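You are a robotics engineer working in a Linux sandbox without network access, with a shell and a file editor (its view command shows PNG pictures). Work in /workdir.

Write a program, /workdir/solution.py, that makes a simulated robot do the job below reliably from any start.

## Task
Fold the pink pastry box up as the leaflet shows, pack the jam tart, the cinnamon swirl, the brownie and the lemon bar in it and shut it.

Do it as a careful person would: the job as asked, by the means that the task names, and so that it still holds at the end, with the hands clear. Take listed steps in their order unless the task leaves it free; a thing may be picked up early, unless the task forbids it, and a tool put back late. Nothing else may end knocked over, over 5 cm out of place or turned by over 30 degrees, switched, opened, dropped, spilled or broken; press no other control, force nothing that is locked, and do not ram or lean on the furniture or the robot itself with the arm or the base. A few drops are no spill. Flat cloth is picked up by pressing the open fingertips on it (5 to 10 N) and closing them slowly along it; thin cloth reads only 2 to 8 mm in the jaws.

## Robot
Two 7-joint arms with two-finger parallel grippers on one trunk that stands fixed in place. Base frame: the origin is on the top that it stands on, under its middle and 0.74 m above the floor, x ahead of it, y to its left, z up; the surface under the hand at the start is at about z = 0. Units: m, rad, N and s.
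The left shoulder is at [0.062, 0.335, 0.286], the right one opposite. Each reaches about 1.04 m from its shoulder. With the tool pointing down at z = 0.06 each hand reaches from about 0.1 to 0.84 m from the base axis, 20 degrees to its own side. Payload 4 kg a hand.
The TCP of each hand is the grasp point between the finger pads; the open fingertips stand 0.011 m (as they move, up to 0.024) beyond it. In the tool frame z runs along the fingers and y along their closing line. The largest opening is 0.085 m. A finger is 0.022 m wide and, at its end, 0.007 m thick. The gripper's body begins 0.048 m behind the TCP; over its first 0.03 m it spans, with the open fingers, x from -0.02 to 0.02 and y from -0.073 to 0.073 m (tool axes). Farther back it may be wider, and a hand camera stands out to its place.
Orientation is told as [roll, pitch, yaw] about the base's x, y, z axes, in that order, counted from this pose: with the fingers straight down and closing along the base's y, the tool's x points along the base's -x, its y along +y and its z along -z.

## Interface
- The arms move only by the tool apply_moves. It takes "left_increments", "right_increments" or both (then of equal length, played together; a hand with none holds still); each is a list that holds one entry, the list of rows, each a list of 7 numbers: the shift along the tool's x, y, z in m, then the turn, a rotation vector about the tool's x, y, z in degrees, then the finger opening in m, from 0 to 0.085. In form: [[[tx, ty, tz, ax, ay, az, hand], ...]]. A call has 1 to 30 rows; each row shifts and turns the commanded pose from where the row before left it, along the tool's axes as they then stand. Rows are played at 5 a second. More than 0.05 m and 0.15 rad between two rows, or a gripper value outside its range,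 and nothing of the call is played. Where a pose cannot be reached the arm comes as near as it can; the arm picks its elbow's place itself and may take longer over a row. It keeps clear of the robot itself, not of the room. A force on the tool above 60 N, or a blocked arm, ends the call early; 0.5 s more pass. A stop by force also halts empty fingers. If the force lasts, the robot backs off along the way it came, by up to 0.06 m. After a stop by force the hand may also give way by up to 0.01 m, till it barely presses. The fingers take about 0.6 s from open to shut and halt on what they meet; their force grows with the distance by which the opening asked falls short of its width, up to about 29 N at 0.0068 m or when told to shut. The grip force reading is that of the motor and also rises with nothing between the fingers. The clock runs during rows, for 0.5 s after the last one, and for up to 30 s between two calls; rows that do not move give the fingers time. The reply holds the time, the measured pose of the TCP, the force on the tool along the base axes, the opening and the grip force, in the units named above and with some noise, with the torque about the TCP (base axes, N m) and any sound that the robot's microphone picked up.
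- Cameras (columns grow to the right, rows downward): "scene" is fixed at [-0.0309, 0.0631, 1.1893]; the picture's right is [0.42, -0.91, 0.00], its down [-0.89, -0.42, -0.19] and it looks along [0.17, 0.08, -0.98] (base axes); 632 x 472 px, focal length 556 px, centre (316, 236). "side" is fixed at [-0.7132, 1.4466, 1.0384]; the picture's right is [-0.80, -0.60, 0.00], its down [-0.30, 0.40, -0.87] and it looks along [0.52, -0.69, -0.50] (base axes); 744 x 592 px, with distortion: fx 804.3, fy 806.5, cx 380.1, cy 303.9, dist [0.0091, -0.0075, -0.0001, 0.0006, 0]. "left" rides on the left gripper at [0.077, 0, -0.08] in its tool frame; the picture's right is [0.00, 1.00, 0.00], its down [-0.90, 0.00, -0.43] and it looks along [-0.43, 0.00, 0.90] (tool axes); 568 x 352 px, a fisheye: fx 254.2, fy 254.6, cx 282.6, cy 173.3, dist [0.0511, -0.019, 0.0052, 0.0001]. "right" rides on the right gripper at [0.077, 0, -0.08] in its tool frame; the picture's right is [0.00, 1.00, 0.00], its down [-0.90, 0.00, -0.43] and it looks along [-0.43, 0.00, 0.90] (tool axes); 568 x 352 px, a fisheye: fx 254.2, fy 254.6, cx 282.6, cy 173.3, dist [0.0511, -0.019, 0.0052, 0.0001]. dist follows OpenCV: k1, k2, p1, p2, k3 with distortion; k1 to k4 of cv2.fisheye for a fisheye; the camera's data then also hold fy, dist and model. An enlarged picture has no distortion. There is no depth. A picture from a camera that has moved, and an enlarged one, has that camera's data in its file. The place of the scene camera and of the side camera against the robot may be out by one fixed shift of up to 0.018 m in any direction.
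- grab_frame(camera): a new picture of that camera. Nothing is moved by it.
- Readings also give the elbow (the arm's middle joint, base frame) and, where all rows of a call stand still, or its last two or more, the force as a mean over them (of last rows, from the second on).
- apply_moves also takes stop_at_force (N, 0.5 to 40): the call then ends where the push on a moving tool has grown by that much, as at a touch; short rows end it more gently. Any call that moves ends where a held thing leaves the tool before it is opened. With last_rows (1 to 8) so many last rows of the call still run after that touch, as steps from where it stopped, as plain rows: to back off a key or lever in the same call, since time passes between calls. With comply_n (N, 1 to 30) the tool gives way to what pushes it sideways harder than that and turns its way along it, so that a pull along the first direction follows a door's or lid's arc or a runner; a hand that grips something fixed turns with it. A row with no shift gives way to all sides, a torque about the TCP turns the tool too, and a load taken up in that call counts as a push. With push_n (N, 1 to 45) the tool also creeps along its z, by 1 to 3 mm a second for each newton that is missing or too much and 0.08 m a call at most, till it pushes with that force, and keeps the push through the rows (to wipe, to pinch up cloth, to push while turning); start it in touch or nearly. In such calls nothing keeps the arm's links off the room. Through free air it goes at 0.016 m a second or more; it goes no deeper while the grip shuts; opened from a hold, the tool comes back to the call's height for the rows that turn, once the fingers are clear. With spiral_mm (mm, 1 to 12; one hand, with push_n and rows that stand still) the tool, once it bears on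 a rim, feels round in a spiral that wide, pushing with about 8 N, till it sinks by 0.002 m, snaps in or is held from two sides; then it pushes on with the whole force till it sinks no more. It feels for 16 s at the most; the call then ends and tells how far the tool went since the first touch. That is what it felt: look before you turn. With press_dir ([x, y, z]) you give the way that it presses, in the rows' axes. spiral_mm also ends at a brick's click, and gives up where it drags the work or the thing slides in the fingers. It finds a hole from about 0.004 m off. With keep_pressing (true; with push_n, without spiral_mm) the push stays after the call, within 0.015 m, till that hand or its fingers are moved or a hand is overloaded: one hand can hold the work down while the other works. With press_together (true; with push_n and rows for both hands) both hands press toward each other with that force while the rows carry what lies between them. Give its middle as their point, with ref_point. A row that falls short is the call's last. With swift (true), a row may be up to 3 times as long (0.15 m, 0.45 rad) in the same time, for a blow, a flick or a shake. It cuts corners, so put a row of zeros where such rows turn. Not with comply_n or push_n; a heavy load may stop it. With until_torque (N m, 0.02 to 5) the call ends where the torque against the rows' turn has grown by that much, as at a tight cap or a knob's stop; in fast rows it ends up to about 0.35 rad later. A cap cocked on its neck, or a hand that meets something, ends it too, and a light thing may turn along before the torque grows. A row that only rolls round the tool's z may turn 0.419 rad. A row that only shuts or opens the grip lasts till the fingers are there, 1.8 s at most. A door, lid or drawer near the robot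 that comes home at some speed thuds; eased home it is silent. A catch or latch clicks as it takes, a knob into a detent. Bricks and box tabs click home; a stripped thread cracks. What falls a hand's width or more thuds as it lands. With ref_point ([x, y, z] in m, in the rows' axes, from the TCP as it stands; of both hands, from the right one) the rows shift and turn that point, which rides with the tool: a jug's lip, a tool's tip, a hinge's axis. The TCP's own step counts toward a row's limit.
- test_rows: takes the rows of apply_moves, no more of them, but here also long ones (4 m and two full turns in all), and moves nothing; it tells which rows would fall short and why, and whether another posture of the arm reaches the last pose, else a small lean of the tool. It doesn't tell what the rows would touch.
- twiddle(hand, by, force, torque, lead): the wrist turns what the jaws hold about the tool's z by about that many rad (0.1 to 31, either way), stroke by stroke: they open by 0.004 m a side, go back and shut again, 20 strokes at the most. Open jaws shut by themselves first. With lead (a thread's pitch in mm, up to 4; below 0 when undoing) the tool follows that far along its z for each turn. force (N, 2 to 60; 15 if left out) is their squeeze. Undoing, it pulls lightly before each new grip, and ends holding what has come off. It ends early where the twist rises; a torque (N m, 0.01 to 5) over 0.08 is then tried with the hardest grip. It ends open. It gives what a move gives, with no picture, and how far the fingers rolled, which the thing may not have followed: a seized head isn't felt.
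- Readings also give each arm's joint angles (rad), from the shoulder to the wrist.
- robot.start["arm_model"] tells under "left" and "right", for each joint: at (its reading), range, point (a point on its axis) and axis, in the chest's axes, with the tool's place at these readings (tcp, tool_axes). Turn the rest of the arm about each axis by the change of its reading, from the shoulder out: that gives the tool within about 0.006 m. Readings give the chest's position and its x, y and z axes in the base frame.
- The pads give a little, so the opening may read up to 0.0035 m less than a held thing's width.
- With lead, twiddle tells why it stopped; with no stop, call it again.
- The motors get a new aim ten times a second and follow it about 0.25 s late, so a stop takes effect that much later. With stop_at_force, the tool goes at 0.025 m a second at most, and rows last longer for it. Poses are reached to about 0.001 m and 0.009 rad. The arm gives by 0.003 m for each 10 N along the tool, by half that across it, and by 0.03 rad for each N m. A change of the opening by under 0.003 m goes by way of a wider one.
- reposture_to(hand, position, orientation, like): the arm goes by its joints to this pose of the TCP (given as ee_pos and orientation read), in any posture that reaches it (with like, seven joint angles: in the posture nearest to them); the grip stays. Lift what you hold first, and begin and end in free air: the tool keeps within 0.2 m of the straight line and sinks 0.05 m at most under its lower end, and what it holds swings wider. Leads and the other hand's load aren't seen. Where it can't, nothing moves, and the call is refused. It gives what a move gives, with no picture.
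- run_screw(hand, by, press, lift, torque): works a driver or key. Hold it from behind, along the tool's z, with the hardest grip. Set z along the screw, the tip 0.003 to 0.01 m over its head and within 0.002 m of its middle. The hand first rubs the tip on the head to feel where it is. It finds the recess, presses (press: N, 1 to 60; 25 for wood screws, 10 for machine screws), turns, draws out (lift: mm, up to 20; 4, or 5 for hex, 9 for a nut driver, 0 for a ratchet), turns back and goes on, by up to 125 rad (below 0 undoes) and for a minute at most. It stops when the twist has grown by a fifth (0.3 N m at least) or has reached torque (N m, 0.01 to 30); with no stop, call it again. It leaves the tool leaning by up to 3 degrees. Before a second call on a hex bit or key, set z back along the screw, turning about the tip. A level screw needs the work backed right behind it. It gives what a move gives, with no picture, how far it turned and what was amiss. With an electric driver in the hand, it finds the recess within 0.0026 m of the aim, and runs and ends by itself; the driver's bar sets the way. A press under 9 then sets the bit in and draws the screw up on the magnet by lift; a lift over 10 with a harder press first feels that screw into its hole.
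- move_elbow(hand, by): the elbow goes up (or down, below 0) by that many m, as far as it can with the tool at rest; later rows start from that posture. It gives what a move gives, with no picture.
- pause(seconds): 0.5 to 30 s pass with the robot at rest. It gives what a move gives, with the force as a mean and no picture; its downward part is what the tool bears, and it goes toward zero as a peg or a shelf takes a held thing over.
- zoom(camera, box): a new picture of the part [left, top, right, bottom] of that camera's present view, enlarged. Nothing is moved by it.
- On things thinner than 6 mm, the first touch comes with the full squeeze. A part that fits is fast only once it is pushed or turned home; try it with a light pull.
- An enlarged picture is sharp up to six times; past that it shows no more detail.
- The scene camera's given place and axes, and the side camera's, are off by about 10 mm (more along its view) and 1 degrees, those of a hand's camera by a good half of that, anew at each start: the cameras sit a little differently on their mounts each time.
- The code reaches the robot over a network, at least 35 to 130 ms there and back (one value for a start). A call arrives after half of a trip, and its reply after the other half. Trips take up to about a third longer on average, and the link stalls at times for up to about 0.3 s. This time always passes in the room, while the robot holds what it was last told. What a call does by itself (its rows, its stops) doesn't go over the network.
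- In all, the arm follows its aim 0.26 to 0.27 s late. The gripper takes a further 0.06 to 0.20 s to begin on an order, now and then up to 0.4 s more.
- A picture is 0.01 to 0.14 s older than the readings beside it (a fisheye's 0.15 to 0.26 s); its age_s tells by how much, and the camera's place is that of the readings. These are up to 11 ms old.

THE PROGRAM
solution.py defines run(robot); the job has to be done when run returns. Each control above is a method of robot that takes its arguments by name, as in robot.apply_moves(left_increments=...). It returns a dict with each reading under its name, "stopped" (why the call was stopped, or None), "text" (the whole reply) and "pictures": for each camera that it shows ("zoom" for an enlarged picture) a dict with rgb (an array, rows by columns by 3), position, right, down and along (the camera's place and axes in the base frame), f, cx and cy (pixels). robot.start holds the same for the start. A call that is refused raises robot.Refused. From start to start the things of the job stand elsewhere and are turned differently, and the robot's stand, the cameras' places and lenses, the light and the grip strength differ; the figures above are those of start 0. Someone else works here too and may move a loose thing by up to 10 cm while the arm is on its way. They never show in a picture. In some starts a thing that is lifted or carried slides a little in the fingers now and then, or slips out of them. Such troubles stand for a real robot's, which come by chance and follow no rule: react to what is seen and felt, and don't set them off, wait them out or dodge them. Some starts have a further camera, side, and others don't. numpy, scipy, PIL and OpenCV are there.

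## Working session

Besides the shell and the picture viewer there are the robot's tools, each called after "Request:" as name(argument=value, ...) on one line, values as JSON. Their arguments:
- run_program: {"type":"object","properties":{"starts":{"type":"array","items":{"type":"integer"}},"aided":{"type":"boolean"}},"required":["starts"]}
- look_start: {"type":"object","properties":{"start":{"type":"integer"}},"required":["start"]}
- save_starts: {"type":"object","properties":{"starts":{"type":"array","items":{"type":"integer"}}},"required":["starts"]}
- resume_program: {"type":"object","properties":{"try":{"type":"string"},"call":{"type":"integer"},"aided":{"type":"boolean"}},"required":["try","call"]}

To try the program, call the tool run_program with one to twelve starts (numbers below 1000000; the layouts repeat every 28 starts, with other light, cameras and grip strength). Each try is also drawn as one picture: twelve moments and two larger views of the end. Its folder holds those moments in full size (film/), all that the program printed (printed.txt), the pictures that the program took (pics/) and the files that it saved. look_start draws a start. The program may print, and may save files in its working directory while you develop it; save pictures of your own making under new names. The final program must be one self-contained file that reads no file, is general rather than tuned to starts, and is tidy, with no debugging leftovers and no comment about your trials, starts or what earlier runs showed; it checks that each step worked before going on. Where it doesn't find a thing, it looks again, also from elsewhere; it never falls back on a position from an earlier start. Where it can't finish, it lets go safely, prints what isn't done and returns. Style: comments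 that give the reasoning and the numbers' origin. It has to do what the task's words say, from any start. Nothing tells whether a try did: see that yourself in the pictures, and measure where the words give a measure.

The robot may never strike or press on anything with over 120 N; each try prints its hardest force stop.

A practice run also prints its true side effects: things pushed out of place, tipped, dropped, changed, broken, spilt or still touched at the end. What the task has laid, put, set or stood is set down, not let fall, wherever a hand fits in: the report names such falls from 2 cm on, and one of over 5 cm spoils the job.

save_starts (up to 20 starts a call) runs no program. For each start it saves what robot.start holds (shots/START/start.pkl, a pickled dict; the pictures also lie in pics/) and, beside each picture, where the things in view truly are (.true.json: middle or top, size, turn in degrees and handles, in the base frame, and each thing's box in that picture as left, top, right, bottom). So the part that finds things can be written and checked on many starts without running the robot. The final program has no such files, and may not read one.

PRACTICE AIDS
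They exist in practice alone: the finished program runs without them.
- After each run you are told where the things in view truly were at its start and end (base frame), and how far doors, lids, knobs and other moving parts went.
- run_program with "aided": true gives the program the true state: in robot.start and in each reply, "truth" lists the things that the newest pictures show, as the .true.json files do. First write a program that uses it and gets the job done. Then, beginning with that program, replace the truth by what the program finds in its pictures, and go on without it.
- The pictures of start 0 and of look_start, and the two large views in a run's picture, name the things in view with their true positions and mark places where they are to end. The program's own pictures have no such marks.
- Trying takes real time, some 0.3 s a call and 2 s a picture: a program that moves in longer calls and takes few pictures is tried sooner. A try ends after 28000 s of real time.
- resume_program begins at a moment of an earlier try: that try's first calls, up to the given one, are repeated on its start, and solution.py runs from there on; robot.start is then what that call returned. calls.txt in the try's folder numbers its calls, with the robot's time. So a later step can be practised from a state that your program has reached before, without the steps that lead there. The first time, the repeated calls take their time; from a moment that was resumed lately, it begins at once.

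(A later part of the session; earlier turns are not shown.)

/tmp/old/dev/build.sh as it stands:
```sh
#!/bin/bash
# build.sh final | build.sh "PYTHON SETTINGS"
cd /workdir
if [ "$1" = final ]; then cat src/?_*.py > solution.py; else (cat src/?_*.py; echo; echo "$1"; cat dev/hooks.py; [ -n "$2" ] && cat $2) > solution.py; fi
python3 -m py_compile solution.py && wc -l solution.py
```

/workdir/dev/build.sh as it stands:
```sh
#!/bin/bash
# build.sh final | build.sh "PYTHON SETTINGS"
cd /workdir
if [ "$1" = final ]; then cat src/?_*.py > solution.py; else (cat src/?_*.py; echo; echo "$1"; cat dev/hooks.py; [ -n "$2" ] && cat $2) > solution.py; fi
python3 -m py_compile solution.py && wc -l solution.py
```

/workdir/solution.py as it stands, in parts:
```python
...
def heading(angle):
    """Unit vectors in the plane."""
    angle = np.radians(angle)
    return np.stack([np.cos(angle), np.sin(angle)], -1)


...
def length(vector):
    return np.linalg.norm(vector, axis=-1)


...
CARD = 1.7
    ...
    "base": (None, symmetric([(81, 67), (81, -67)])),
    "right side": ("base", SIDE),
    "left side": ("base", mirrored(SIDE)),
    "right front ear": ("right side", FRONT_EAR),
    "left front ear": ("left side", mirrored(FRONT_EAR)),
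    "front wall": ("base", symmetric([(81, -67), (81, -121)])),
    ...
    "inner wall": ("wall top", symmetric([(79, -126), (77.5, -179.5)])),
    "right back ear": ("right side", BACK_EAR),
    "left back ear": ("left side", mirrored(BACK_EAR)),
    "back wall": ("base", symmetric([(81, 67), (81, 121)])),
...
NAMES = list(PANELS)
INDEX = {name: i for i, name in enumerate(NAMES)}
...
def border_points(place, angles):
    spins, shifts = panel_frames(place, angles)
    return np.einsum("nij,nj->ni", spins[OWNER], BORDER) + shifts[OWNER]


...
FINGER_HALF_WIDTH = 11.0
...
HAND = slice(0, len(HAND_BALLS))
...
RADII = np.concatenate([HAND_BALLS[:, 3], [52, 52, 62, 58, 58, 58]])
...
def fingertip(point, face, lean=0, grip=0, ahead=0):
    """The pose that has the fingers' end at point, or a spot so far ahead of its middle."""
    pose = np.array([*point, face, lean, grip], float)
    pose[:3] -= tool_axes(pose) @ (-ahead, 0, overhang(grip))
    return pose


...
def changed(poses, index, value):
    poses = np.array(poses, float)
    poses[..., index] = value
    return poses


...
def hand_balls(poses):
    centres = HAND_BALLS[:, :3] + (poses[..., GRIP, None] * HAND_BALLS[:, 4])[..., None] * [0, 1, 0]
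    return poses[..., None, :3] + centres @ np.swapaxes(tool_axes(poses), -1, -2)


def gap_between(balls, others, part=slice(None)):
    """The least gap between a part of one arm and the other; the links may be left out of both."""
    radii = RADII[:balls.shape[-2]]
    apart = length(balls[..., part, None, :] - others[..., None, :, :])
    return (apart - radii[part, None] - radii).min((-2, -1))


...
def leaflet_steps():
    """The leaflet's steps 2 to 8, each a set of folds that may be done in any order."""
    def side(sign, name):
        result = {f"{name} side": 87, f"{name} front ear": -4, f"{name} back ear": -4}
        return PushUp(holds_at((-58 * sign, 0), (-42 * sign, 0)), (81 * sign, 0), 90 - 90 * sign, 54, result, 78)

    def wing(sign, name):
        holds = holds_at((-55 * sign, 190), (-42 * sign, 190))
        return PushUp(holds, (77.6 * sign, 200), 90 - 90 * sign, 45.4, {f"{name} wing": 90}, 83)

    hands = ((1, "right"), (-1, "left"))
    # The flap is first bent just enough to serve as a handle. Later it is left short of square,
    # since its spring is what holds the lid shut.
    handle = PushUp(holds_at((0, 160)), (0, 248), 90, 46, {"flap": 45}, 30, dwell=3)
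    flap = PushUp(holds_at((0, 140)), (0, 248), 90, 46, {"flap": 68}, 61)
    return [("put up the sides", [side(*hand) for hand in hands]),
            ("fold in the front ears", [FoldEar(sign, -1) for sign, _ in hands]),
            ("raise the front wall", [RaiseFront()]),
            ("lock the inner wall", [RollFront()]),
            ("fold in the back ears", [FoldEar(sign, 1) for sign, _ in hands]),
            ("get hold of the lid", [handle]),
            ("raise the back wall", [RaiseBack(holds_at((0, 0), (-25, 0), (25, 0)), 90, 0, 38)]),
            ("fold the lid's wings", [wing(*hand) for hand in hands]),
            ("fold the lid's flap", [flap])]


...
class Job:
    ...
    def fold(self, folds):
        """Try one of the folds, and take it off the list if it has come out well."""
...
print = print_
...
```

```bash
cd /workdir && cat src/b_view.py; cat dev/hooks.py; cat dev/sum.sh dev/lg.sh dev/vb.sh; ls runs | tail -30
```

```text
# ---------------------------------------------------------------------------- pictures

def ramp(value, low, high):
    return np.clip((value - low) / (high - low), 0, 1)


class View:
    """A picture with its camera and with maps of the colours that matter."""

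    # The table's wood as log(red / green) and log(blue / green) under white light. It fills
    # much of every picture, so it serves as the grey card that takes out the colour cast.
    WOOD = np.array([0.235, -0.33])

    def __init__(self, picture, side, mount, laden=False):
        self.picture, self.side, self.mount, self.laden = picture, side, mount, laden
        logs = np.log(np.asarray(picture["rgb"], np.float32)[..., :3] + 4)
        red, blue = logs[..., 0] - logs[..., 1], logs[..., 2] - logs[..., 1]
        light = logs.mean(-1)
        woody = (abs(red - self.WOOD[0]) < 0.15) & (abs(blue - self.WOOD[1]) < 0.17) & (light > 3.7)
        cast, self.level = np.zeros(2), 4.6
        if woody.mean() > 0.03:
            cast = np.array([np.median(red[woody]), np.median(blue[woody])]) - self.WOOD
            self.level = np.median(light[woody])
        self.red, self.blue = red - np.float32(cast[0]), blue - np.float32(cast[1])
        self.light = light - np.float32(self.level)
        # Hues of nearly black pixels are noise. The grippers are about as dark as a deep shadow.
        self.coloured, self.lit = ramp(self.light, -1.7, -1.4), ramp(self.light, -1.1, -0.8)
        # red + blue is about 0 for wood and greys, 0.2 for glaring and 0.45 for shaded pink.
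        self.pink = (ramp(self.red + self.blue, 0.03, 0.4) * ramp(self.blue, -0.12, -0.02)
                     * ramp(self.red, 0.9, 0.75) * self.coloured)   # jam is redder
        self.wood = (ramp(self.red - self.blue, 0.3, 0.42) * ramp(self.red + self.blue, 0.16, 0.08)
                     * ramp(self.red, 0.08, 0.15) * ramp(self.blue, -0.62, -0.52) * self.coloured)
        self.slate = (ramp(self.red, 0.12, 0.06) * ramp(abs(self.blue), 0.25, 0.15)
                      * ramp(self.light, 0.1, -0.1) * self.lit)

    def pastry_colours(self):
        """Maps of the pastries' colours. Crust has the hue of the wood, but a stronger one."""
        red, blue = self.red, self.blue
        lemon = ramp(-blue - 1.5 * red, 0.2, 0.45)
        jam = ramp(red + blue, 0.45, 0.65) * ramp(red, 0.6, 0.75)
        crust = ramp(red - blue, 0.64, 0.78) * ramp(blue, -0.25, -0.35) * (1 - lemon)
        chocolate = (ramp(red, 0.08, 0.16) * ramp(red, 0.6, 0.5) * ramp(red + blue, -0.05, 0.02)
                     * ramp(blue, -0.02, -0.08) * ramp(self.light, 0.1, -0.1))
        cake = np.max([lemon, jam, crust, chocolate], 0)
        # Glossy jam may glare in any shade from red to white, so it is told by what it is not.
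        filling = 1 - np.max([lemon, crust, self.slate, self.wood], 0)
        return {"lemon": lemon, "crust": crust, "chocolate": chocolate, "filling": filling, "cake": cake}

    def pose(self, mount=None):
        """The camera's place and axes (rows), corrected by how it sits on its mount."""
        mount = self.mount if mount is None else mount
        axes = np.array([self.picture[key] for key in ("right", "down", "along")], float)
        return 1000 * np.asarray(self.picture["position"]) + mount[:3] @ axes, rotation(mount[3:]) @ axes

    def pixel(self, points, mount=None):
        """Array column and row of base frame points; far outside for points out of view."""
        eye, axes = self.pose(mount)
        x, y, z = np.moveaxis((points - eye) @ axes.T, -1, 0)
        lens = self.picture
        off = np.hypot(x, y) + 1e-9
        angle = np.arctan2(off, z)
        k = np.append(lens.get("dist", []), np.zeros(5))
        if lens.get("model") == "fisheye":
            radius, seen = angle * np.polyval([k[3], k[2], k[1], k[0], 1], angle ** 2), angle < 1.08
        else:
            slope = np.tan(np.minimum(angle, 1))
            radius, seen = slope * np.polyval([k[4], k[1], k[0], 1], slope ** 2), angle < 0.8
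        spot = np.stack([lens["cx"] - 0.5 + lens["f"] * radius * x / off,
                         lens["cy"] - 0.5 + lens.get("fy", lens["f"]) * radius * y / off], -1)
        return np.where(seen[..., None], spot, -1e3)

    def inside(self, spots, border=0):
        rows, columns = self.pink.shape
        return ((spots > border) & (spots < np.array([columns, rows]) - 1 - border)).all(-1)

    @staticmethod
    def sample(image, spots):
        return ndimage.map_coordinates(image, [spots[..., 1], spots[..., 0]], order=1)


class Map:
    """A grid of square cells on a level plane; rows run along x and columns along y."""

    def __init__(self, low, high, cell):
        self.low, self.cell = np.array(low, float), cell
        axes = [np.arange(a, b, cell) for a, b in zip(low, high)]
        self.xy = np.stack(np.meshgrid(*axes, indexing="ij"), -1)

    def spots(self, view, height):
        return view.pixel(np.dstack([self.xy, np.full(self.xy.shape[:2], height)]))

    def drawn(self, polygons):
        image = np.zeros(self.xy.shape[:2], np.uint8)
        for corners in polygons:
            cells = (corners[:, :2] - self.low) / self.cell
            cv2.fillPoly(image, [np.round(16 * cells[:, ::-1]).astype(np.int32)], 1, shift=4)
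        return image.astype(np.float32)

    def distances(self, taken):
        """How far each cell is from the border of the taken ones; below 0 inside."""
        return self.cell * (ndimage.distance_transform_edt(~taken) - ndimage.distance_transform_edt(taken))

    def match(self, polygons, yaws, bands):
        """Best place (x, y, yaw) of a shape, and its scores there. Each band (image, inner, outer)
        scores the image's mean between those distances from the outline, which are negative inside."""
        half = self.cell * np.ceil((max(length(p[:, :2]).max() for p in polygons) + bands[-1][2]) / self.cell)
        stamp = Map((-half, -half), (half + self.cell / 2,) * 2, self.cell)
        best = (-np.inf,)
        for yaw in yaws:
            depth = stamp.distances(stamp.drawn([turned(p, yaw) for p in polygons]) > 0)
            masks = [(inner <= depth) & (depth <= outer) for _, inner, outer in bands]
            scores = np.array([cv2.filter2D(np.float32(band[0]), -1, mask / mask.sum(), borderType=cv2.BORDER_CONSTANT)
                               for band, mask in zip(bands, masks)])
            # Smoothing picks the middle where the best score is a plateau.
            total = ndimage.gaussian_filter(scores.sum(0), 2 / self.cell)
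            at = np.unravel_index(total.argmax(), total.shape)
            if total[at] > best[0]:
                best = (total[at], np.append(self.xy[at], yaw), scores[:, at[0], at[1]])
        return best[1:]


class Tracker:
    """Kalman filter over the box's place, its fold angles and the two hand cameras' mounts.

    The card's cut edges show where pink ends: against the table, or at the grey corrugation
    of the edge itself. Since the blank's size is known, a few pictures from different hand
    poses also tell how the cameras sit, which the brief gives only to some 6 mm and 0.6 deg.
    """

    PLACE, FOLDS = slice(0, 3), slice(3, 3 + len(NAMES))
    MOUNT = {"left": slice(FOLDS.stop, FOLDS.stop + 6), "right": slice(FOLDS.stop + 6, FOLDS.stop + 12)}
    # From one posture to the next the arms' readings err by a mm or two, which no number of
    # earlier pictures can average out. So the estimate is let drift by this much for each one.
    DRIFT = np.array([1.2, 1.2, 0.4] + [0] * len(NAMES) + [0.3, 0.3, 0.3, 0.08, 0.08, 0.08] * 2)

    def __init__(self):
        self.state = np.zeros(self.MOUNT["right"].stop)
        self.cover = np.diag(np.square([10, 10, 3] + [0.01] * len(NAMES) + [6, 6, 8, 0.7, 0.7, 0.7] * 2))
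        self.loose = np.zeros(len(self.state), bool)

    @property
    def place(self):
        return self.state[self.PLACE].copy()

    @property
    def angles(self):
        return self.state[self.FOLDS].copy()

    def angle(self, name):
        return self.angles[INDEX[name]]

    def spread(self, name):
        """The standard deviation of a fold's angle."""
        return np.sqrt(self.cover.diagonal()[self.FOLDS][INDEX[name]])

    def mount(self, side):
        """A live window on the state, so that pictures taken earlier profit as it improves."""
        return self.state[self.MOUNT[side]]

    def _reset(self, index, value, spread):
        self.state[index] = value
        self.cover[index, :] = self.cover[:, index] = 0
        self.cover[index, index] = spread ** 2

    def expect_place(self, place, spread):
        """The box has been handled, which may also have bent the folds that are not locked."""
        for index, sigma in enumerate((spread, spread, spread / 2)):
            self._reset(index, place[index], sigma)
        self.cover += np.diag(2.5 ** 2 * self.loose)

    def expect_angles(self, angles, spread):
        for name, angle in angles.items():
            self._reset(self.FOLDS.start + INDEX[name], angle, spread)
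            self.loose[self.FOLDS.start + INDEX[name]] = spread > 1

    def _spots(self, view, state, chosen, face):
        spins, shifts = panel_frames(state[self.PLACE], state[self.FOLDS])
        owner = OWNER[chosen]
        points = np.einsum("nij,nj->ni", spins[owner], BORDER[chosen] + face[:, None] * UP)
        return view.pixel(points + shifts[owner], state[self.MOUNT[view.side]])

    def _edges(self, view, state):
        """The border samples that should show as an end of pink: their numbers, the face of the
        card that is turned to the camera, their pixels and outward normals in the picture."""
        mount = state[self.MOUNT[view.side]]
        frames = panel_frames(state[self.PLACE], state[self.FOLDS])
        spins, eye = frames[0][OWNER], view.pose(mount)[0]
        points, outward, tangent = (np.einsum("nij,nj->ni", spins, v) for v in (BORDER, OUTWARD, TANGENT))
        points += frames[1][OWNER]
        face = np.sign(((eye - points) * spins[:, :, 2]).sum(1)) * CARD / 2
        points += face[:, None] * spins[:, :, 2]
        rays = points - eye
        across = np.cross(rays, tangent)
        across *= (np.sign((across * outward).sum(1)) / (length(across) + 1e-9))[:, None]
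        # About 3 pixels to either side, the model must show card within, and nothing nearer.
        aside = across * length(rays)[:, None] * 3 / view.picture["f"]
        within, beyond = (first_hit(frames, eye, rays + s * aside) for s in (-1, 1))
        clear = first_hit(frames, eye, rays) > 1 - 4 / length(rays)
        spots = view.pixel(points, mount)
        # Against other card, only a cut edge that is turned to the camera shows.
        flutes = CUT & ((outward * rays).sum(1) < -0.5 * length(rays)) & (beyond > 1 + 6 / length(rays))
        good = clear & (within > 0.92) & np.isfinite(within) & (flutes | np.isinf(beyond)) & view.inside(spots, 6)
        normals = view.pixel(points + aside / 3, mount) - spots
        chosen = np.flatnonzero(good)
        return chosen, face[chosen], spots[chosen], (normals / (length(normals)[:, None] + 1e-9))[chosen]

    @staticmethod
    def _falls(view, spots, normals, reach):
        """Offset and strength of the clearest fall in pinkness near each spot."""
        steps = np.arange(-reach - 1.5, reach + 1.51, 0.5)
        lines = spots[:, None] + steps[:, None] * normals[:, None]
        sideways = normals[:, None, ::-1] * [1, -1]
        profile = sum(view.sample(view.pink, lines + s * sideways) for s in (-1.5, 0, 1.5)) / 3
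        fall = profile[:, :-4] - profile[:, 4:]
        steps = steps[2:-2]
        peak = (fall * (1 - 0.3 * abs(steps) / reach))[:, 1:-1].argmax(1) + 1
        before, top, after = (fall[np.arange(len(fall)), peak + k] for k in (-1, 0, 1))
        shift = np.clip((after - before) / (2 * np.maximum(2 * top - before - after, 1e-3)), -1, 1)
        # A hand in front of the card also ends the pink, but neither table nor card comes after.
        beyond = spots + (steps[peak] + 4)[:, None] * normals
        return steps[peak] + 0.5 * shift, top * (view.sample(view.wood + view.pink, beyond) > 0.35)

    def _fit(self, view, reaches):
        """Take in one picture, unless it shows too few of the expected edges. Returns how many
        it shows, less half of those that it should show and does not."""
        state, prior = self.state.copy(), np.linalg.inv(self.cover + np.diag(self.DRIFT ** 2))
        for reach in reaches:
            chosen, face, spots, normals = self._edges(view, state)
            if len(chosen) < 30:
                return 0
            offset, strength = self._falls(view, spots, normals, reach)
            # Samples that crowd on the same few pixels share one vote.
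            vote = 1 / ramp(length(spots - spots[:, None]), 5, 0).sum(1)
            slopes = np.zeros((len(chosen), len(state) + 1))
            for index in np.r_[:self.FOLDS.stop, self.MOUNT[view.side]]:
                if self.cover[index, index] > 1e-3:
                    moved = state.copy()
                    moved[index] += 0.05
                    slopes[:, index] = ((self._spots(view, moved, chosen, face) - spots) * normals).sum(1) / 0.05
            slopes[abs(slopes) > 100] = 0
            slopes[:, -1] = 1   # blur moves all edges outward alike, by a fraction of a pixel
            step = np.zeros(len(state) + 1)
            for scale in (reach / 2, reach / 3, max(reach / 5, 0.6)):
                miss = offset - slopes @ step
                # Neighbouring samples err together, so each counts as if good to 1.5 pixels.
                weight = vote * ramp(strength, 0.12, 0.3) / (1 + (miss / scale) ** 2) ** 2 / 1.5 ** 2
                known = slopes.T @ (weight[:, None] * slopes) + np.diag(np.append(0 * state, 4))
                known[:-1, :-1] += prior
                pull = slopes.T @ (weight * offset) + np.append(prior @ (self.state - state), 0)
                step = np.linalg.solve(known, pull)
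            state += step[:-1]
        shown = (strength > 0.18) & (abs(offset - slopes @ step) < 1.3)
        unhidden = np.min([view.sample(view.wood + view.pink, spots + s * normals) for s in (-4, 4)], 0) > 0.35
        found, missing = vote[shown].sum(), vote[~shown & unhidden].sum()
        if found < max(12, 0.7 * missing):
            return 0
        self.state[:] = state
        self.cover = np.linalg.inv(known)[:-1, :-1]
        return found - missing / 2

    def _silhouette(self, view):
        """The panels' corners, cast on the table along the camera's rays."""
        eye = view.pose()[0]
        corners = [piece.corners @ spin.T + shift
                   for piece, spin, shift in zip(PIECES, *panel_frames(self.place, self.angles))]
        return [eye + (c - eye) * eye[2] / np.maximum(eye[2] - c[:, 2:], 20) for c in corners]

    def _belied(self, view):
        """The area, in square cm, in which a picture contradicts the estimate: card that juts out
        of its silhouette, or table within. Pastries can pass for either, in the box or in the hand.
        Only steep rays count, for flat ones magnify, and meet the pink drawings on the leaflet."""
        grid, panels, eye = Map(self.place[:2] - 400, self.place[:2] + 400, 2.5), self._silhouette(view), view.pose()[0]
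        spots, card = grid.spots(view, 0), grid.drawn(panels) > 0
        plain = (view.sample(view.lit, spots) > 0.9) & (length(grid.xy - eye[:2]) < 1.2 * eye[2])
        plain &= spots[..., 1] < (165 if view.laden else np.inf)   # a held one shows below that row
        pink = plain & (view.sample(view.pink, spots) > 0.4)
        jutting = ndimage.binary_propagation(card, mask=pink | card) & ~ndimage.binary_dilation(card, iterations=2)
        bare = plain & (view.sample(view.wood, spots) > 0.6) & ndimage.binary_erosion(card, iterations=2)
        bare &= ~ndimage.binary_dilation(grid.drawn(panels[:1]), iterations=8)
        return ndimage.binary_opening(jutting | bare).sum() * grid.cell ** 2 / 100

    def _seek(self, views, grid, yaws):
        """Put the estimate where the silhouette matches best; several views need a flat blank."""
        pink = wood = 0
        for view in views:
            spots = grid.spots(view, 0)
            pink, wood = pink + view.sample(view.pink, spots), wood + view.sample(view.wood, spots)
        evidence = (pink - wood) / (pink + wood + 0.3)
        # The silhouette changes a little with the place, hence the second round.
        for _ in range(2):
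            panels = [local(corners, self.place) for corners in self._silhouette(views[0])]
            self.expect_place(grid.match(panels, yaws, [(evidence, -np.inf, 0), (-evidence, 0, 25)])[0], 8)
            yaws = self.place[2] + np.arange(-6, 7, 2)

    def explain(self, views, guesses=({},), search=None):
        """Fit each guess at the fold angles to the pictures, and go on with the one that accounts
        for most edges; the first wins a tie. With search = (grid, yaws), the box is sought there.
        If every guess is belied by more than a thumb's area, nothing is changed."""
        before = best = copy.deepcopy(self)
        top_score = 0
        for rank, angles in enumerate(guesses):
            self.become(before)
            self.expect_angles(angles, 6)
            if search:
                self._seek(views, *search)
            edges = sum(self._fit(view, (9, 6, 4, 2.5, 2) if search else (7, 4, 2.5, 2)) for view in views)
            belied = np.median([self._belied(view) for view in views if view.pose()[0][2] > 170] or [0])
            score = edges - 2 * belied - 4 * (rank > 0)
            if belied < 12 and score > top_score:
                top_score, best = score, copy.deepcopy(self)
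        self.become(best)
        return best is not before

    def become(self, other):
        self.state[:], self.cover, self.loose = other.state, other.cover.copy(), other.loose.copy()


# ============================ development hooks (never part of the final program)
import pickle as _pk, time as _tm, traceback as _tb, os as _os
np.set_printoptions(precision=1, suppress=True, linewidth=220)
_LOG = open("log.txt", "w")
_T0 = _tm.time()
TRUTH = {}
_print = print
FRESH = set()
_S = {"clock": 0, "n": 0}
_SHORT = dict(zip(NAMES, "b Rs Ls Rfe Lfe F T I Rbe Lbe B L Rw Lw Fl".split()))
_TN = {"right wing": "right lid wing", "left wing": "left lid wing", "flap": "lid flap"}
USE_TRUTH = globals().get("USE_TRUTH", False)
TRIES = globals().get("TRIES")
if TRIES:
    Job.TRIES = TRIES
STOP_AFTER = globals().get("STOP_AFTER")


def log(*a):
    _print(f"[{_S['clock']:.0f} #{_S['n']}]", *a, file=_LOG, flush=True)


def print_(*a, _p=print):
    log("PRINT", *a)


def _take(r):
    _S["clock"] = r.get("clock", _S["clock"])
    if r.get("truth"):
        FRESH.clear()
    for t in r.get("truth") or []:
        TRUTH[t["name"]] = t
        FRESH.add(t["name"])


def true_state():
    b = TRUTH.get("pink pastry box")
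    if not b:
        return None
    ang = [b["tilt"]] + [TRUTH.get("pink pastry box " + _TN.get(n, n), {}).get("now", 0) for n in NAMES[1:]]
    return np.array([b["centre"][0] * 1000, b["centre"][1] * 1000, b["yaw"]]), np.array(ang, float)


def angs(a, skip=(0, 90)):
    return " ".join(f"{_SHORT[n]}={x:.0f}" for n, x in zip(NAMES, a) if min(abs(x - s) for s in skip) > 1.6)


_call = Link.call


_VER = open("verbose.txt", "w")
_JOINTS = open("joints.pkl", "wb")


def call(self, control, **kw):
    r = _call(self, control, **kw)
    _S["n"] += 1
    _take(r)
    if control == "test_rows":
        if "every row" not in r["text"]:
            log("   TEST", r["text"][:400].replace("\n", " | "))
        return r
    for l in r.get("text", "").split("\n"):
        if any(w in l for w in ("out of reach", "passed its limit", "blocked", "left the", "slip", "heard")) and not l.startswith("truth") and control != "move_elbow":
            log("   TXT", l[:230])
    job = _S.get("job")
    if control != "grab_frame" and job:
        t = true_state() or (job.box.place, job.box.angles)
        _pk.dump((_S["n"], {k: r[k] for k in r if k.startswith(("left_", "right_"))}), _JOINTS)
        _JOINTS.flush()
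        for arm in job.arms:
            if f"{arm.side}_increments" in kw or kw.get("hand") == arm.side or (control == "pause" and arm is _S.get("last")):
                _S["last"] = arm
                ax = Rotation.from_euler("xyz", arm.read("orientation")).as_matrix() * [-1, 1, -1]
                tip = 1000 * arm.read("ee_pos") + ax[:, 2] * overhang(arm.jaws())
                _print(f"#{_S['n']} {_S['clock']:.0f}", _tb.extract_stack()[-4].name[:9], arm.side[0], local(tip, t[0]), "F", turned(arm.read("force"), -t[0][2]),
                       f"g {arm.jaws():.1f}/{float(arm.read('gripper_force')):.0f}",
                       angs(t[1]) if t[1].round().tolist() != _S.get("ang") else "", "STOP" if r["stopped"] else "",
                       "|", (1000 * arm.read("ee_pos")).round().astype(int), "q", np.degrees(arm.read("joint angles")).round().astype(int), file=_VER, flush=True)
                _S["ang"] = t[1].round().tolist()
    for name, t in TRUTH.items():
        if name in FRESH and ("pink" not in name or name == "pink pastry box") and "centre" in t:
            c, old = np.array(t["centre"]) * 1000, _S.get("pos " + name)
            held = job and (any(a.load for a in job.arms) or (name == "pink pastry box" and any(f.name in ("carry", "drag") for f in _tb.extract_stack()[-8:])))
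            if old is not None and length((c - old)[:2]) > 8 and not held:
                log("   MOVED", name, old, "->", c, t.get("yaw"), t.get("tilt"))
            _S["pos " + name] = c
    return r


Link.call = call
_view = Job.view
RECORDS = open("records.pkl", "wb")


def view(self, arm):
    v = _view(self, arm)
    p = dict(v.picture)
    p["rgb"] = cv2.imencode(".png", np.asarray(p["rgb"]))[1]
    _pk.dump(dict(picture=p, side=arm.side, state=self.box.state.copy(), cover=self.box.cover.copy(), loose=self.box.loose.copy(), laden=v.laden, doubt=self.doubt,
                  truth=true_state(), things={k: TRUTH[k] for k in TRUTH if "pink" not in k}, n=_S["n"], tag=_S.get("tag"), pose=arm.pose.copy(),
                  caller=[f.name for f in _tb.extract_stack()[-6:-1]]), RECORDS)
    RECORDS.flush()
    return v


Job.view = view
_explain = Tracker.explain
_belied = Tracker._belied


def explain(self, views, guesses=({},), search=None):
    r = _explain(self, views, guesses, search)
    t = true_state()
    head = "  " + ("look" if len(guesses) == 1 else "INSPECT") + ("-search" if search else "") + " " + "".join(v.side[0] for v in views)
    bel = [round(float(_belied(self, v))) for v in views]
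    head += ("" if r else " FAILED") + (f" bel {bel}" if max(bel) > 3 else "")
    if t is None:
        log(head, self.place, angs(self.angles))
        return r
    e = self.place - t[0]
    e[2] = wrap(e[2])
    e[:2] = turned(e[:2], -t[0][2])
    d = self.angles - t[1]
    fresh = ["pink pastry box " + _TN.get(n, n) in FRESH for n in NAMES]
    log(head, "err", e, ("| " + angs(t[1])) if len(guesses) > 1 else "", "|", " ".join(f"{_SHORT[n]}{x:+.0f}" for n, x, f in zip(NAMES, d, fresh) if abs(x) > 4 and f))
    return r


Tracker.explain = explain


def _wrap_log(cls, name, show):
    old = getattr(cls, name)

    def new(self, *a, **k):
        t = _tm.process_time()
        r = old(self, *a, **k)
        log(show(self, a, r), f"({_tm.process_time() - t:.1f}s)")
        return r
    setattr(cls, name, new)


def _opt(self, a, r):
    o, h, route = r
    tag = o.tag[0].panel if isinstance(o.tag, tuple) else f"take {o.tag}"
    _S["tag"] = tag
    return f"choose {tag} {o.arm.side[0]} {o.poses[1][3:5]} hold {None if h is None else h[1][[0, 1, 3, 4]]} {route[0]} -> {route[-1] if len(route) > 1 else 'stay'}"


_wrap_log(Planner, "choose", _opt)
_wrap_log(Planner, "leg", lambda s, a, r: f" leg {r[0].side[0]} {r[1][[0, 1, 3]]} {len(r[2])}/{len(a[0])}")
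_wrap_log(Job, "survey", lambda s, a, r: f"survey {s.box.place} slate {s.room.slate} {[p.place for p in s.pastries]}")
_survey = Job.survey


RESUME = globals().get("RESUME")   # (run folder, call, first step)


def survey(self):
    _S["job"] = self
    if RESUME:
        d = _pk.load(open(f"/workdir/runs/{RESUME[0]}/room.pkl", "rb"))
        self.room.obstacles, self.room.slate = d["obstacles"], d["slate"]
        self.room.set_clutter(d["obstacles"]["clutter"][0] < 0)
        _pk.dump(d, open("room.pkl", "wb"))
        for p, q in zip(self.pastries, d["pastries"]):
            p.place, p.seen = q, q is not None
        with open(f"/workdir/runs/{RESUME[0]}/records.pkl", "rb") as f, contextlib.suppress(EOFError):
            while True:
                r = _pk.load(f)
                if r["n"] > RESUME[1]:
                    break
                self.box.state[:], self.box.cover, rec = r["state"], r["cover"], r
        t = rec["truth"]
        if t:
            for n, x in zip(NAMES, t[1]):
                TRUTH.setdefault("pink pastry box " + _TN.get(n, n), {"now": x})
            t = true_state() or t
            self.box.expect_place(t[0], 1)
            self.box.expect_angles({n: x for n, x in zip(NAMES[1:], t[1][1:]) if abs(x) > 2}, 2)
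            if t[1][INDEX["inner wall"]] > 85:
                self.box.expect_angles(RollFront().result, 0.7)
        _S["skip"] = True
        _S["n"] = RESUME[1]
        return
    _survey(self)
    _pk.dump(dict(obstacles={k: (v[0].astype("f4"), v[1]) for k, v in self.room.obstacles.items()}, slate=self.room.slate, box=self.box.place,
                  pastries=[p.place for p in self.pastries], truth=dict(TRUTH), poses=[a.pose for a in self.arms]), open("room.pkl", "wb"))
    if STOP_AFTER == "survey":
        raise GiveUp


Job.survey = survey
_locate = Pastry.locate


def locate(self, *a, **k):
    r = _locate(self, *a, **k)
    t = TRUTH.get(self.name)
    if t:
        tp = np.array([t["centre"][0] * 1000, t["centre"][1] * 1000, t["yaw"]])
        e = None if self.place is None else np.append((self.place - tp)[:2], 0 if self.round else wrap(2 * (self.place - tp)[2]) / 2)
        log("  locate", self.name, r, "err", e, "true", tp, t["centre"][2], t["tilt"])
    else:
        log("  locate", self.name, r, self.place)
    return r


Pastry.locate = locate
_attempt = Job.attempt


def attempt(self, what, *a):
    if _S.get("skip") and RESUME[2] not in what:
        return
    _S["skip"] = False
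    log("==", what, f"real {_tm.time() - _T0:.0f}")
    _attempt(self, what, *a)
    if STOP_AFTER and STOP_AFTER in what:
        raise GiveUp


Job.attempt = attempt
print = print_


def run(robot):
    _take(robot.start)
    try:
        job = Job(robot)
        job.run()
    except Exception:
        log(_tb.format_exc())
        return
    log("END", f"real {_tm.time() - _T0:.0f}")
    t = true_state()
    if t:
        log(angs(t[1]), {p.name: (local(np.array(TRUTH[p.name]["centre"]) * 1000, t[0]).round().tolist(), TRUTH[p.name]["tilt"]) for p in job.pastries})
#!/bin/bash
# sum.sh RUN : troubles per start
for d in /workdir/runs/$1_start*; do echo "--- ${d##*/}"; grep -E "PRINT|TXT|TEST|MOVED|Error|FAILED" $d/log.txt | grep -v -E "click, click|can: row 1$|MOVED.* 1[12]\.\] ->.* 1[12]\.\]|held thing left" | sed -E 's/While trying to //; s/Not done: (.{30}).*/Not done \1/; s/err \[.*//' | cut -c1-150 | uniq -f2 | head -${2:-12}; done
#!/bin/bash
# lg.sh RUN [tail] : condensed log
cut -c1-${W:-190} /workdir/runs/$1/log.txt | grep -v -E "look (l|r|lr|rl) err \[[^]]*\] +\| *$" | grep -v " leg " | tail -${2:-1000}
#!/bin/bash
awk -v a=$2 -v b=$3 '{n=substr($1,2)+0} n>=a&&n<=b' /workdir/runs/$1/verbose.txt | sed -E 's/ \|.*//; s/ +/ /g; s/\[ /[/g' | ( [ -n "$4" ] && sed -E "s/ ($4)=-?[0-9]+//g" || cat ) | cut -c1-150
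062_start209
062_start210
062_start211
062_start219
062_start223
063_start206
064_start206
064_start234
064_start240
064_start241
064_start242
064_start245
064_start246
064_start248
064_start249
064_start250
064_start251
065_start252
065_start253
065_start254
065_start256
065_start261
065_start262
065_start268
065_start270
065_start273
065_start275
065_start276
065_start279
066_start256
```

```bash
cd /workdir && for d in runs/0[45][0-9]_* runs/06*; do f=$d/log.txt; [ -f $f ] || f=$d/printed.txt; if grep -q "slipped" $f; then echo "$d $(grep -c slipped $f) $(grep -h -E 'folded, packed|Not done' $f | cut -c1-70) $(grep -c FORCED $f)"; fi; done; echo; for r in 044 050 054 055 056 057 058 059 060 061 062 064 065; do echo -n "$r:$(ls -d runs/${r}_* 2>/dev/null | wc -l) "; done; cat dev/x_drop.py
```

```text
runs/049_start31 1 [1261 #547] PRINT Not done: pack the pastries; shut the lid. 0
runs/049_start64 1 [1154 #501] PRINT Not done: pack the pastries; shut the lid. 0
runs/053_start34 1 [1751 #776] PRINT Not done: pack the pastries; shut the lid. 0
runs/054_start42 1 [1354 #584] PRINT The box is folded, packed and shut. 0
runs/055_start51 1 [1420 #590] PRINT The box is folded, packed and shut. 0
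runs/060_start153 1 [1259 #577] PRINT The box is folded, packed and shut. 0
runs/062_start202 1 The box is folded, packed and shut. 0
runs/062_start223 1 The box is folded, packed and shut. 0
runs/065_start252 1 The box is folded, packed and shut. 0
runs/065_start261 2 Not done: pack the pastries; get under the lid; shut the lid. 0

044:1 050:0 054:6 055:10 056:10 057:2 058:1 059:1 060:8 061:4 062:12 064:11 065:12 
# development only: let each pastry fall once, to exercise the recovery
_pick = Job.pick
_DROPPED = set()


def pick(self, pastry, arm, take):
    _pick(self, pastry, arm, take)
    if pastry.name in _DROPPED:
        return
    _DROPPED.add(pastry.name)
    rng = np.random.default_rng(int(abs(self.link.robot.start["left_ee_pos"][0]) * 1e4))
    kind = rng.permutation(["beside", "in", "lid", "edge"])[len(_DROPPED) - 1]
    if kind == "edge":
        way = (self.box.place - self.room.slate)[:2]
        spots = placed(np.array([(0, 103), (0, -103), (93, 0), (-93, 0)]), self.room.slate)
        spot = spots[length(spots - self.box.place[:2]).argmin()]
    else:
        spots = placed(np.array({"beside": [(116, 10), (-116, 10), (0, -102), (114, 190), (-114, 190)], "in": [(40, 25)], "lid": [(10, 185)]}[kind]), self.box.place)
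        spot = spots[length(spots - arm.pose[:2]).argmin()]
    try:
        self.travel(arm, np.array([*spot, *arm.pose[2:]]))
    except OutOfReach:
        return
    log("DROP", kind, pastry.name, spot)
    arm.unload()
    arm.set_jaws(min(85, arm.jaws() + 20))
    raise Trouble("test drop")


Job.pick = pick
_Sinit = Surroundings.__init__


def _sinit(self, pastry, *a):
    _Sinit(self, pastry, *a)
    if not self.flat or self.foot != 8:
        log("   lie", pastry.name, self.flat, round(float(self.foot), 1))


Surroundings.__init__ = _sinit
```

```bash
cd /workdir && dev/build.sh final && cat > /tmp/g.py <<'E'
import sys; sys.path.insert(0,'/workdir')
from solution import *
np.set_printoptions(precision=0, suppress=True, linewidth=200)
base={"right side":90,"left side":90,"right front ear":90,"left front ear":90,"front wall":90,"wall top":88,"inner wall":91,"right back ear":90,"left back ear":90,"back wall":15,"flap":38}
def table(fold, extra, spots):
    ang=np.zeros(len(NAMES))
    for k,v in {**base,**extra}.items(): ang[INDEX[k]]=v
    walls = border_points((0, 0, 0), changed(ang, [INDEX["back wall"], INDEX["lid"]], 0)); walls=walls[walls[:,2]>20]
    for pi,path in enumerate(fold.paths):
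        first,last=changed(path[[0,-1]],Z,150); work=np.array([first,first,*path,last,last])
        for spot in spots:
            for lean in (0,12,22):
                row=[]
                for face in range(0,360,45):
                    hold=fingertip((*spot, CARD + FINGER_HALF_WIDTH * abs(heading(lean)[1])), face, lean)[None]
                    run = hold[np.minimum(np.arange(-2, len(work) - 2).clip(0), len(hold) - 1)]; run[[0,-1],Z]=150
                    b=hand_balls(run)
                    row.append("%4.0f/%3.0f"%(gap_between(b,hand_balls(work)).min(),(length(b[1,:,None]-walls)-RADII[HAND,None]).min()))
                print(pi,spot,lean,*row)
steps=dict(leaflet_steps())
w=steps["fold the lid's wings"][0]
table(w,{"left wing":92},[(-55,190),(-42,190),(-32,190)])
print()
table(steps["fold the lid's flap"][0],{"left wing":92,"right wing":92},[(0,140),(0,150)])
E
python3 /tmp/g.py
```

```text
2155 solution.py
0 (-55, 190) 0    0/  5    0/ -6    0/-11   -2/ -6  -27/  5  -10/ -6    0/-11    0/ -6
0 (-55, 190) 12   29/ -4   30/-12   25/-11  -25/  1  -65/ 14  -37/  1   15/-11   31/-12
0 (-55, 190) 22   51/-11   48/-12   35/-10   -8/  6  -89/ 22  -26/  6   27/-10   45/-13
0 (-42, 190) 0  -13/ 18  -13/  6  -13/  2  -13/  7  -26/ 18  -20/  6  -13/  2  -13/  7
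0 (-42, 190) 12   16/  9   17/  0   15/  2  -34/ 14  -76/ 27  -47/ 13    3/  2   18/  0
0 (-42, 190) 22   38/  1   35/ -5   22/  2  -10/ 19  -92/ 35  -29/ 19   18/  2   32/ -5
0 (-32, 190) 0  -23/ 28  -23/ 13  -23/  7  -23/ 14  -29/ 28  -30/ 13  -23/  7  -23/ 14
0 (-32, 190) 12    6/ 19    7/  7    7/  8  -40/ 23  -84/ 37  -55/ 21   -5/  8    8/  7
0 (-32, 190) 22   28/ 10   26/  3   12/  8  -12/ 29  -91/ 44  -30/ 27   10/  6   22/  3
1 (-55, 190) 0  -32/  5  -26/ -6  -23/-11  -40/ -6  -38/  5  -38/ -6  -23/-11  -23/ -6
1 (-55, 190) 12  -14/ -4  -14/-12  -11/-11  -32/  1  -65/ 14  -41/  1  -19/-11  -12/-12
1 (-55, 190) 22    7/-11    6/-12   -2/-10  -30/  6  -89/ 22  -48/  6  -10/-10    1/-13
1 (-42, 190) 0  -35/ 18  -35/  6  -35/  2  -44/  7  -43/ 18  -42/  6  -35/  2  -35/  7
1 (-42, 190) 12  -26/  9  -26/  0  -23/  2  -44/ 14  -76/ 27  -49/ 13  -29/  2  -23/  0
1 (-42, 190) 22   -5/  1   -5/ -5  -12/  2  -32/ 19  -92/ 35  -51/ 19  -23/  2  -12/ -5
1 (-32, 190) 0  -42/ 28  -42/ 13  -42/  7  -42/ 14  -42/ 28  -42/ 13  -42/  7  -42/ 14
1 (-32, 190) 12  -34/ 19  -35/  7  -32/  8  -51/ 23  -84/ 37  -59/ 21  -35/  8  -30/  7
1 (-32, 190) 22  -15/ 10  -14/  3  -17/  8  -31/ 29  -91/ 44  -49/ 27  -32/  6  -21/  3

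0 (0, 140) 0   -8/ 38   -8/ 39   -8/ 38   -8/ 39   -8/ 38  -21/ 39  -19/ 38  -21/ 39
0 (0, 140) 12   13/ 34   22/ 30   21/ 43   22/ 30   13/ 34  -35/ 38  -67/ 35  -35/ 38
0 (0, 140) 22   24/ 27   38/ 12   42/ 34   38/ 12   24/ 27  -14/ 21  -97/ 33  -14/ 21
0 (0, 150) 0  -17/ 46  -17/ 41  -17/ 35  -17/ 41  -17/ 46  -26/ 41  -24/ 35  -26/ 41
0 (0, 150) 12    4/ 40   13/ 31   11/ 39   13/ 31    4/ 40  -41/ 38  -74/ 34  -41/ 38
0 (0, 150) 22   14/ 35   29/ 13   33/ 37   29/ 13   14/ 35  -19/ 23  -94/ 32  -19/ 23
1 (0, 140) 0  -38/ 38  -38/ 39  -38/ 38  -38/ 39  -38/ 38  -38/ 39  -38/ 38  -38/ 39
1 (0, 140) 12  -23/ 34  -18/ 30  -19/ 43  -18/ 30  -23/ 34  -43/ 38  -67/ 35  -43/ 38
1 (0, 140) 22  -11/ 27   -3/ 12   -0/ 34   -3/ 12  -11/ 27  -36/ 21  -97/ 33  -36/ 21
1 (0, 150) 0  -48/ 46  -48/ 41  -48/ 35  -48/ 41  -48/ 46  -48/ 41  -48/ 35  -48/ 41
1 (0, 150) 12  -29/ 40  -24/ 31  -25/ 39  -24/ 31  -29/ 40  -51/ 38  -74/ 34  -51/ 38
1 (0, 150) 22  -18/ 35  -12/ 13   -9/ 37  -12/ 13  -18/ 35  -35/ 23  -94/ 32  -35/ 23
```

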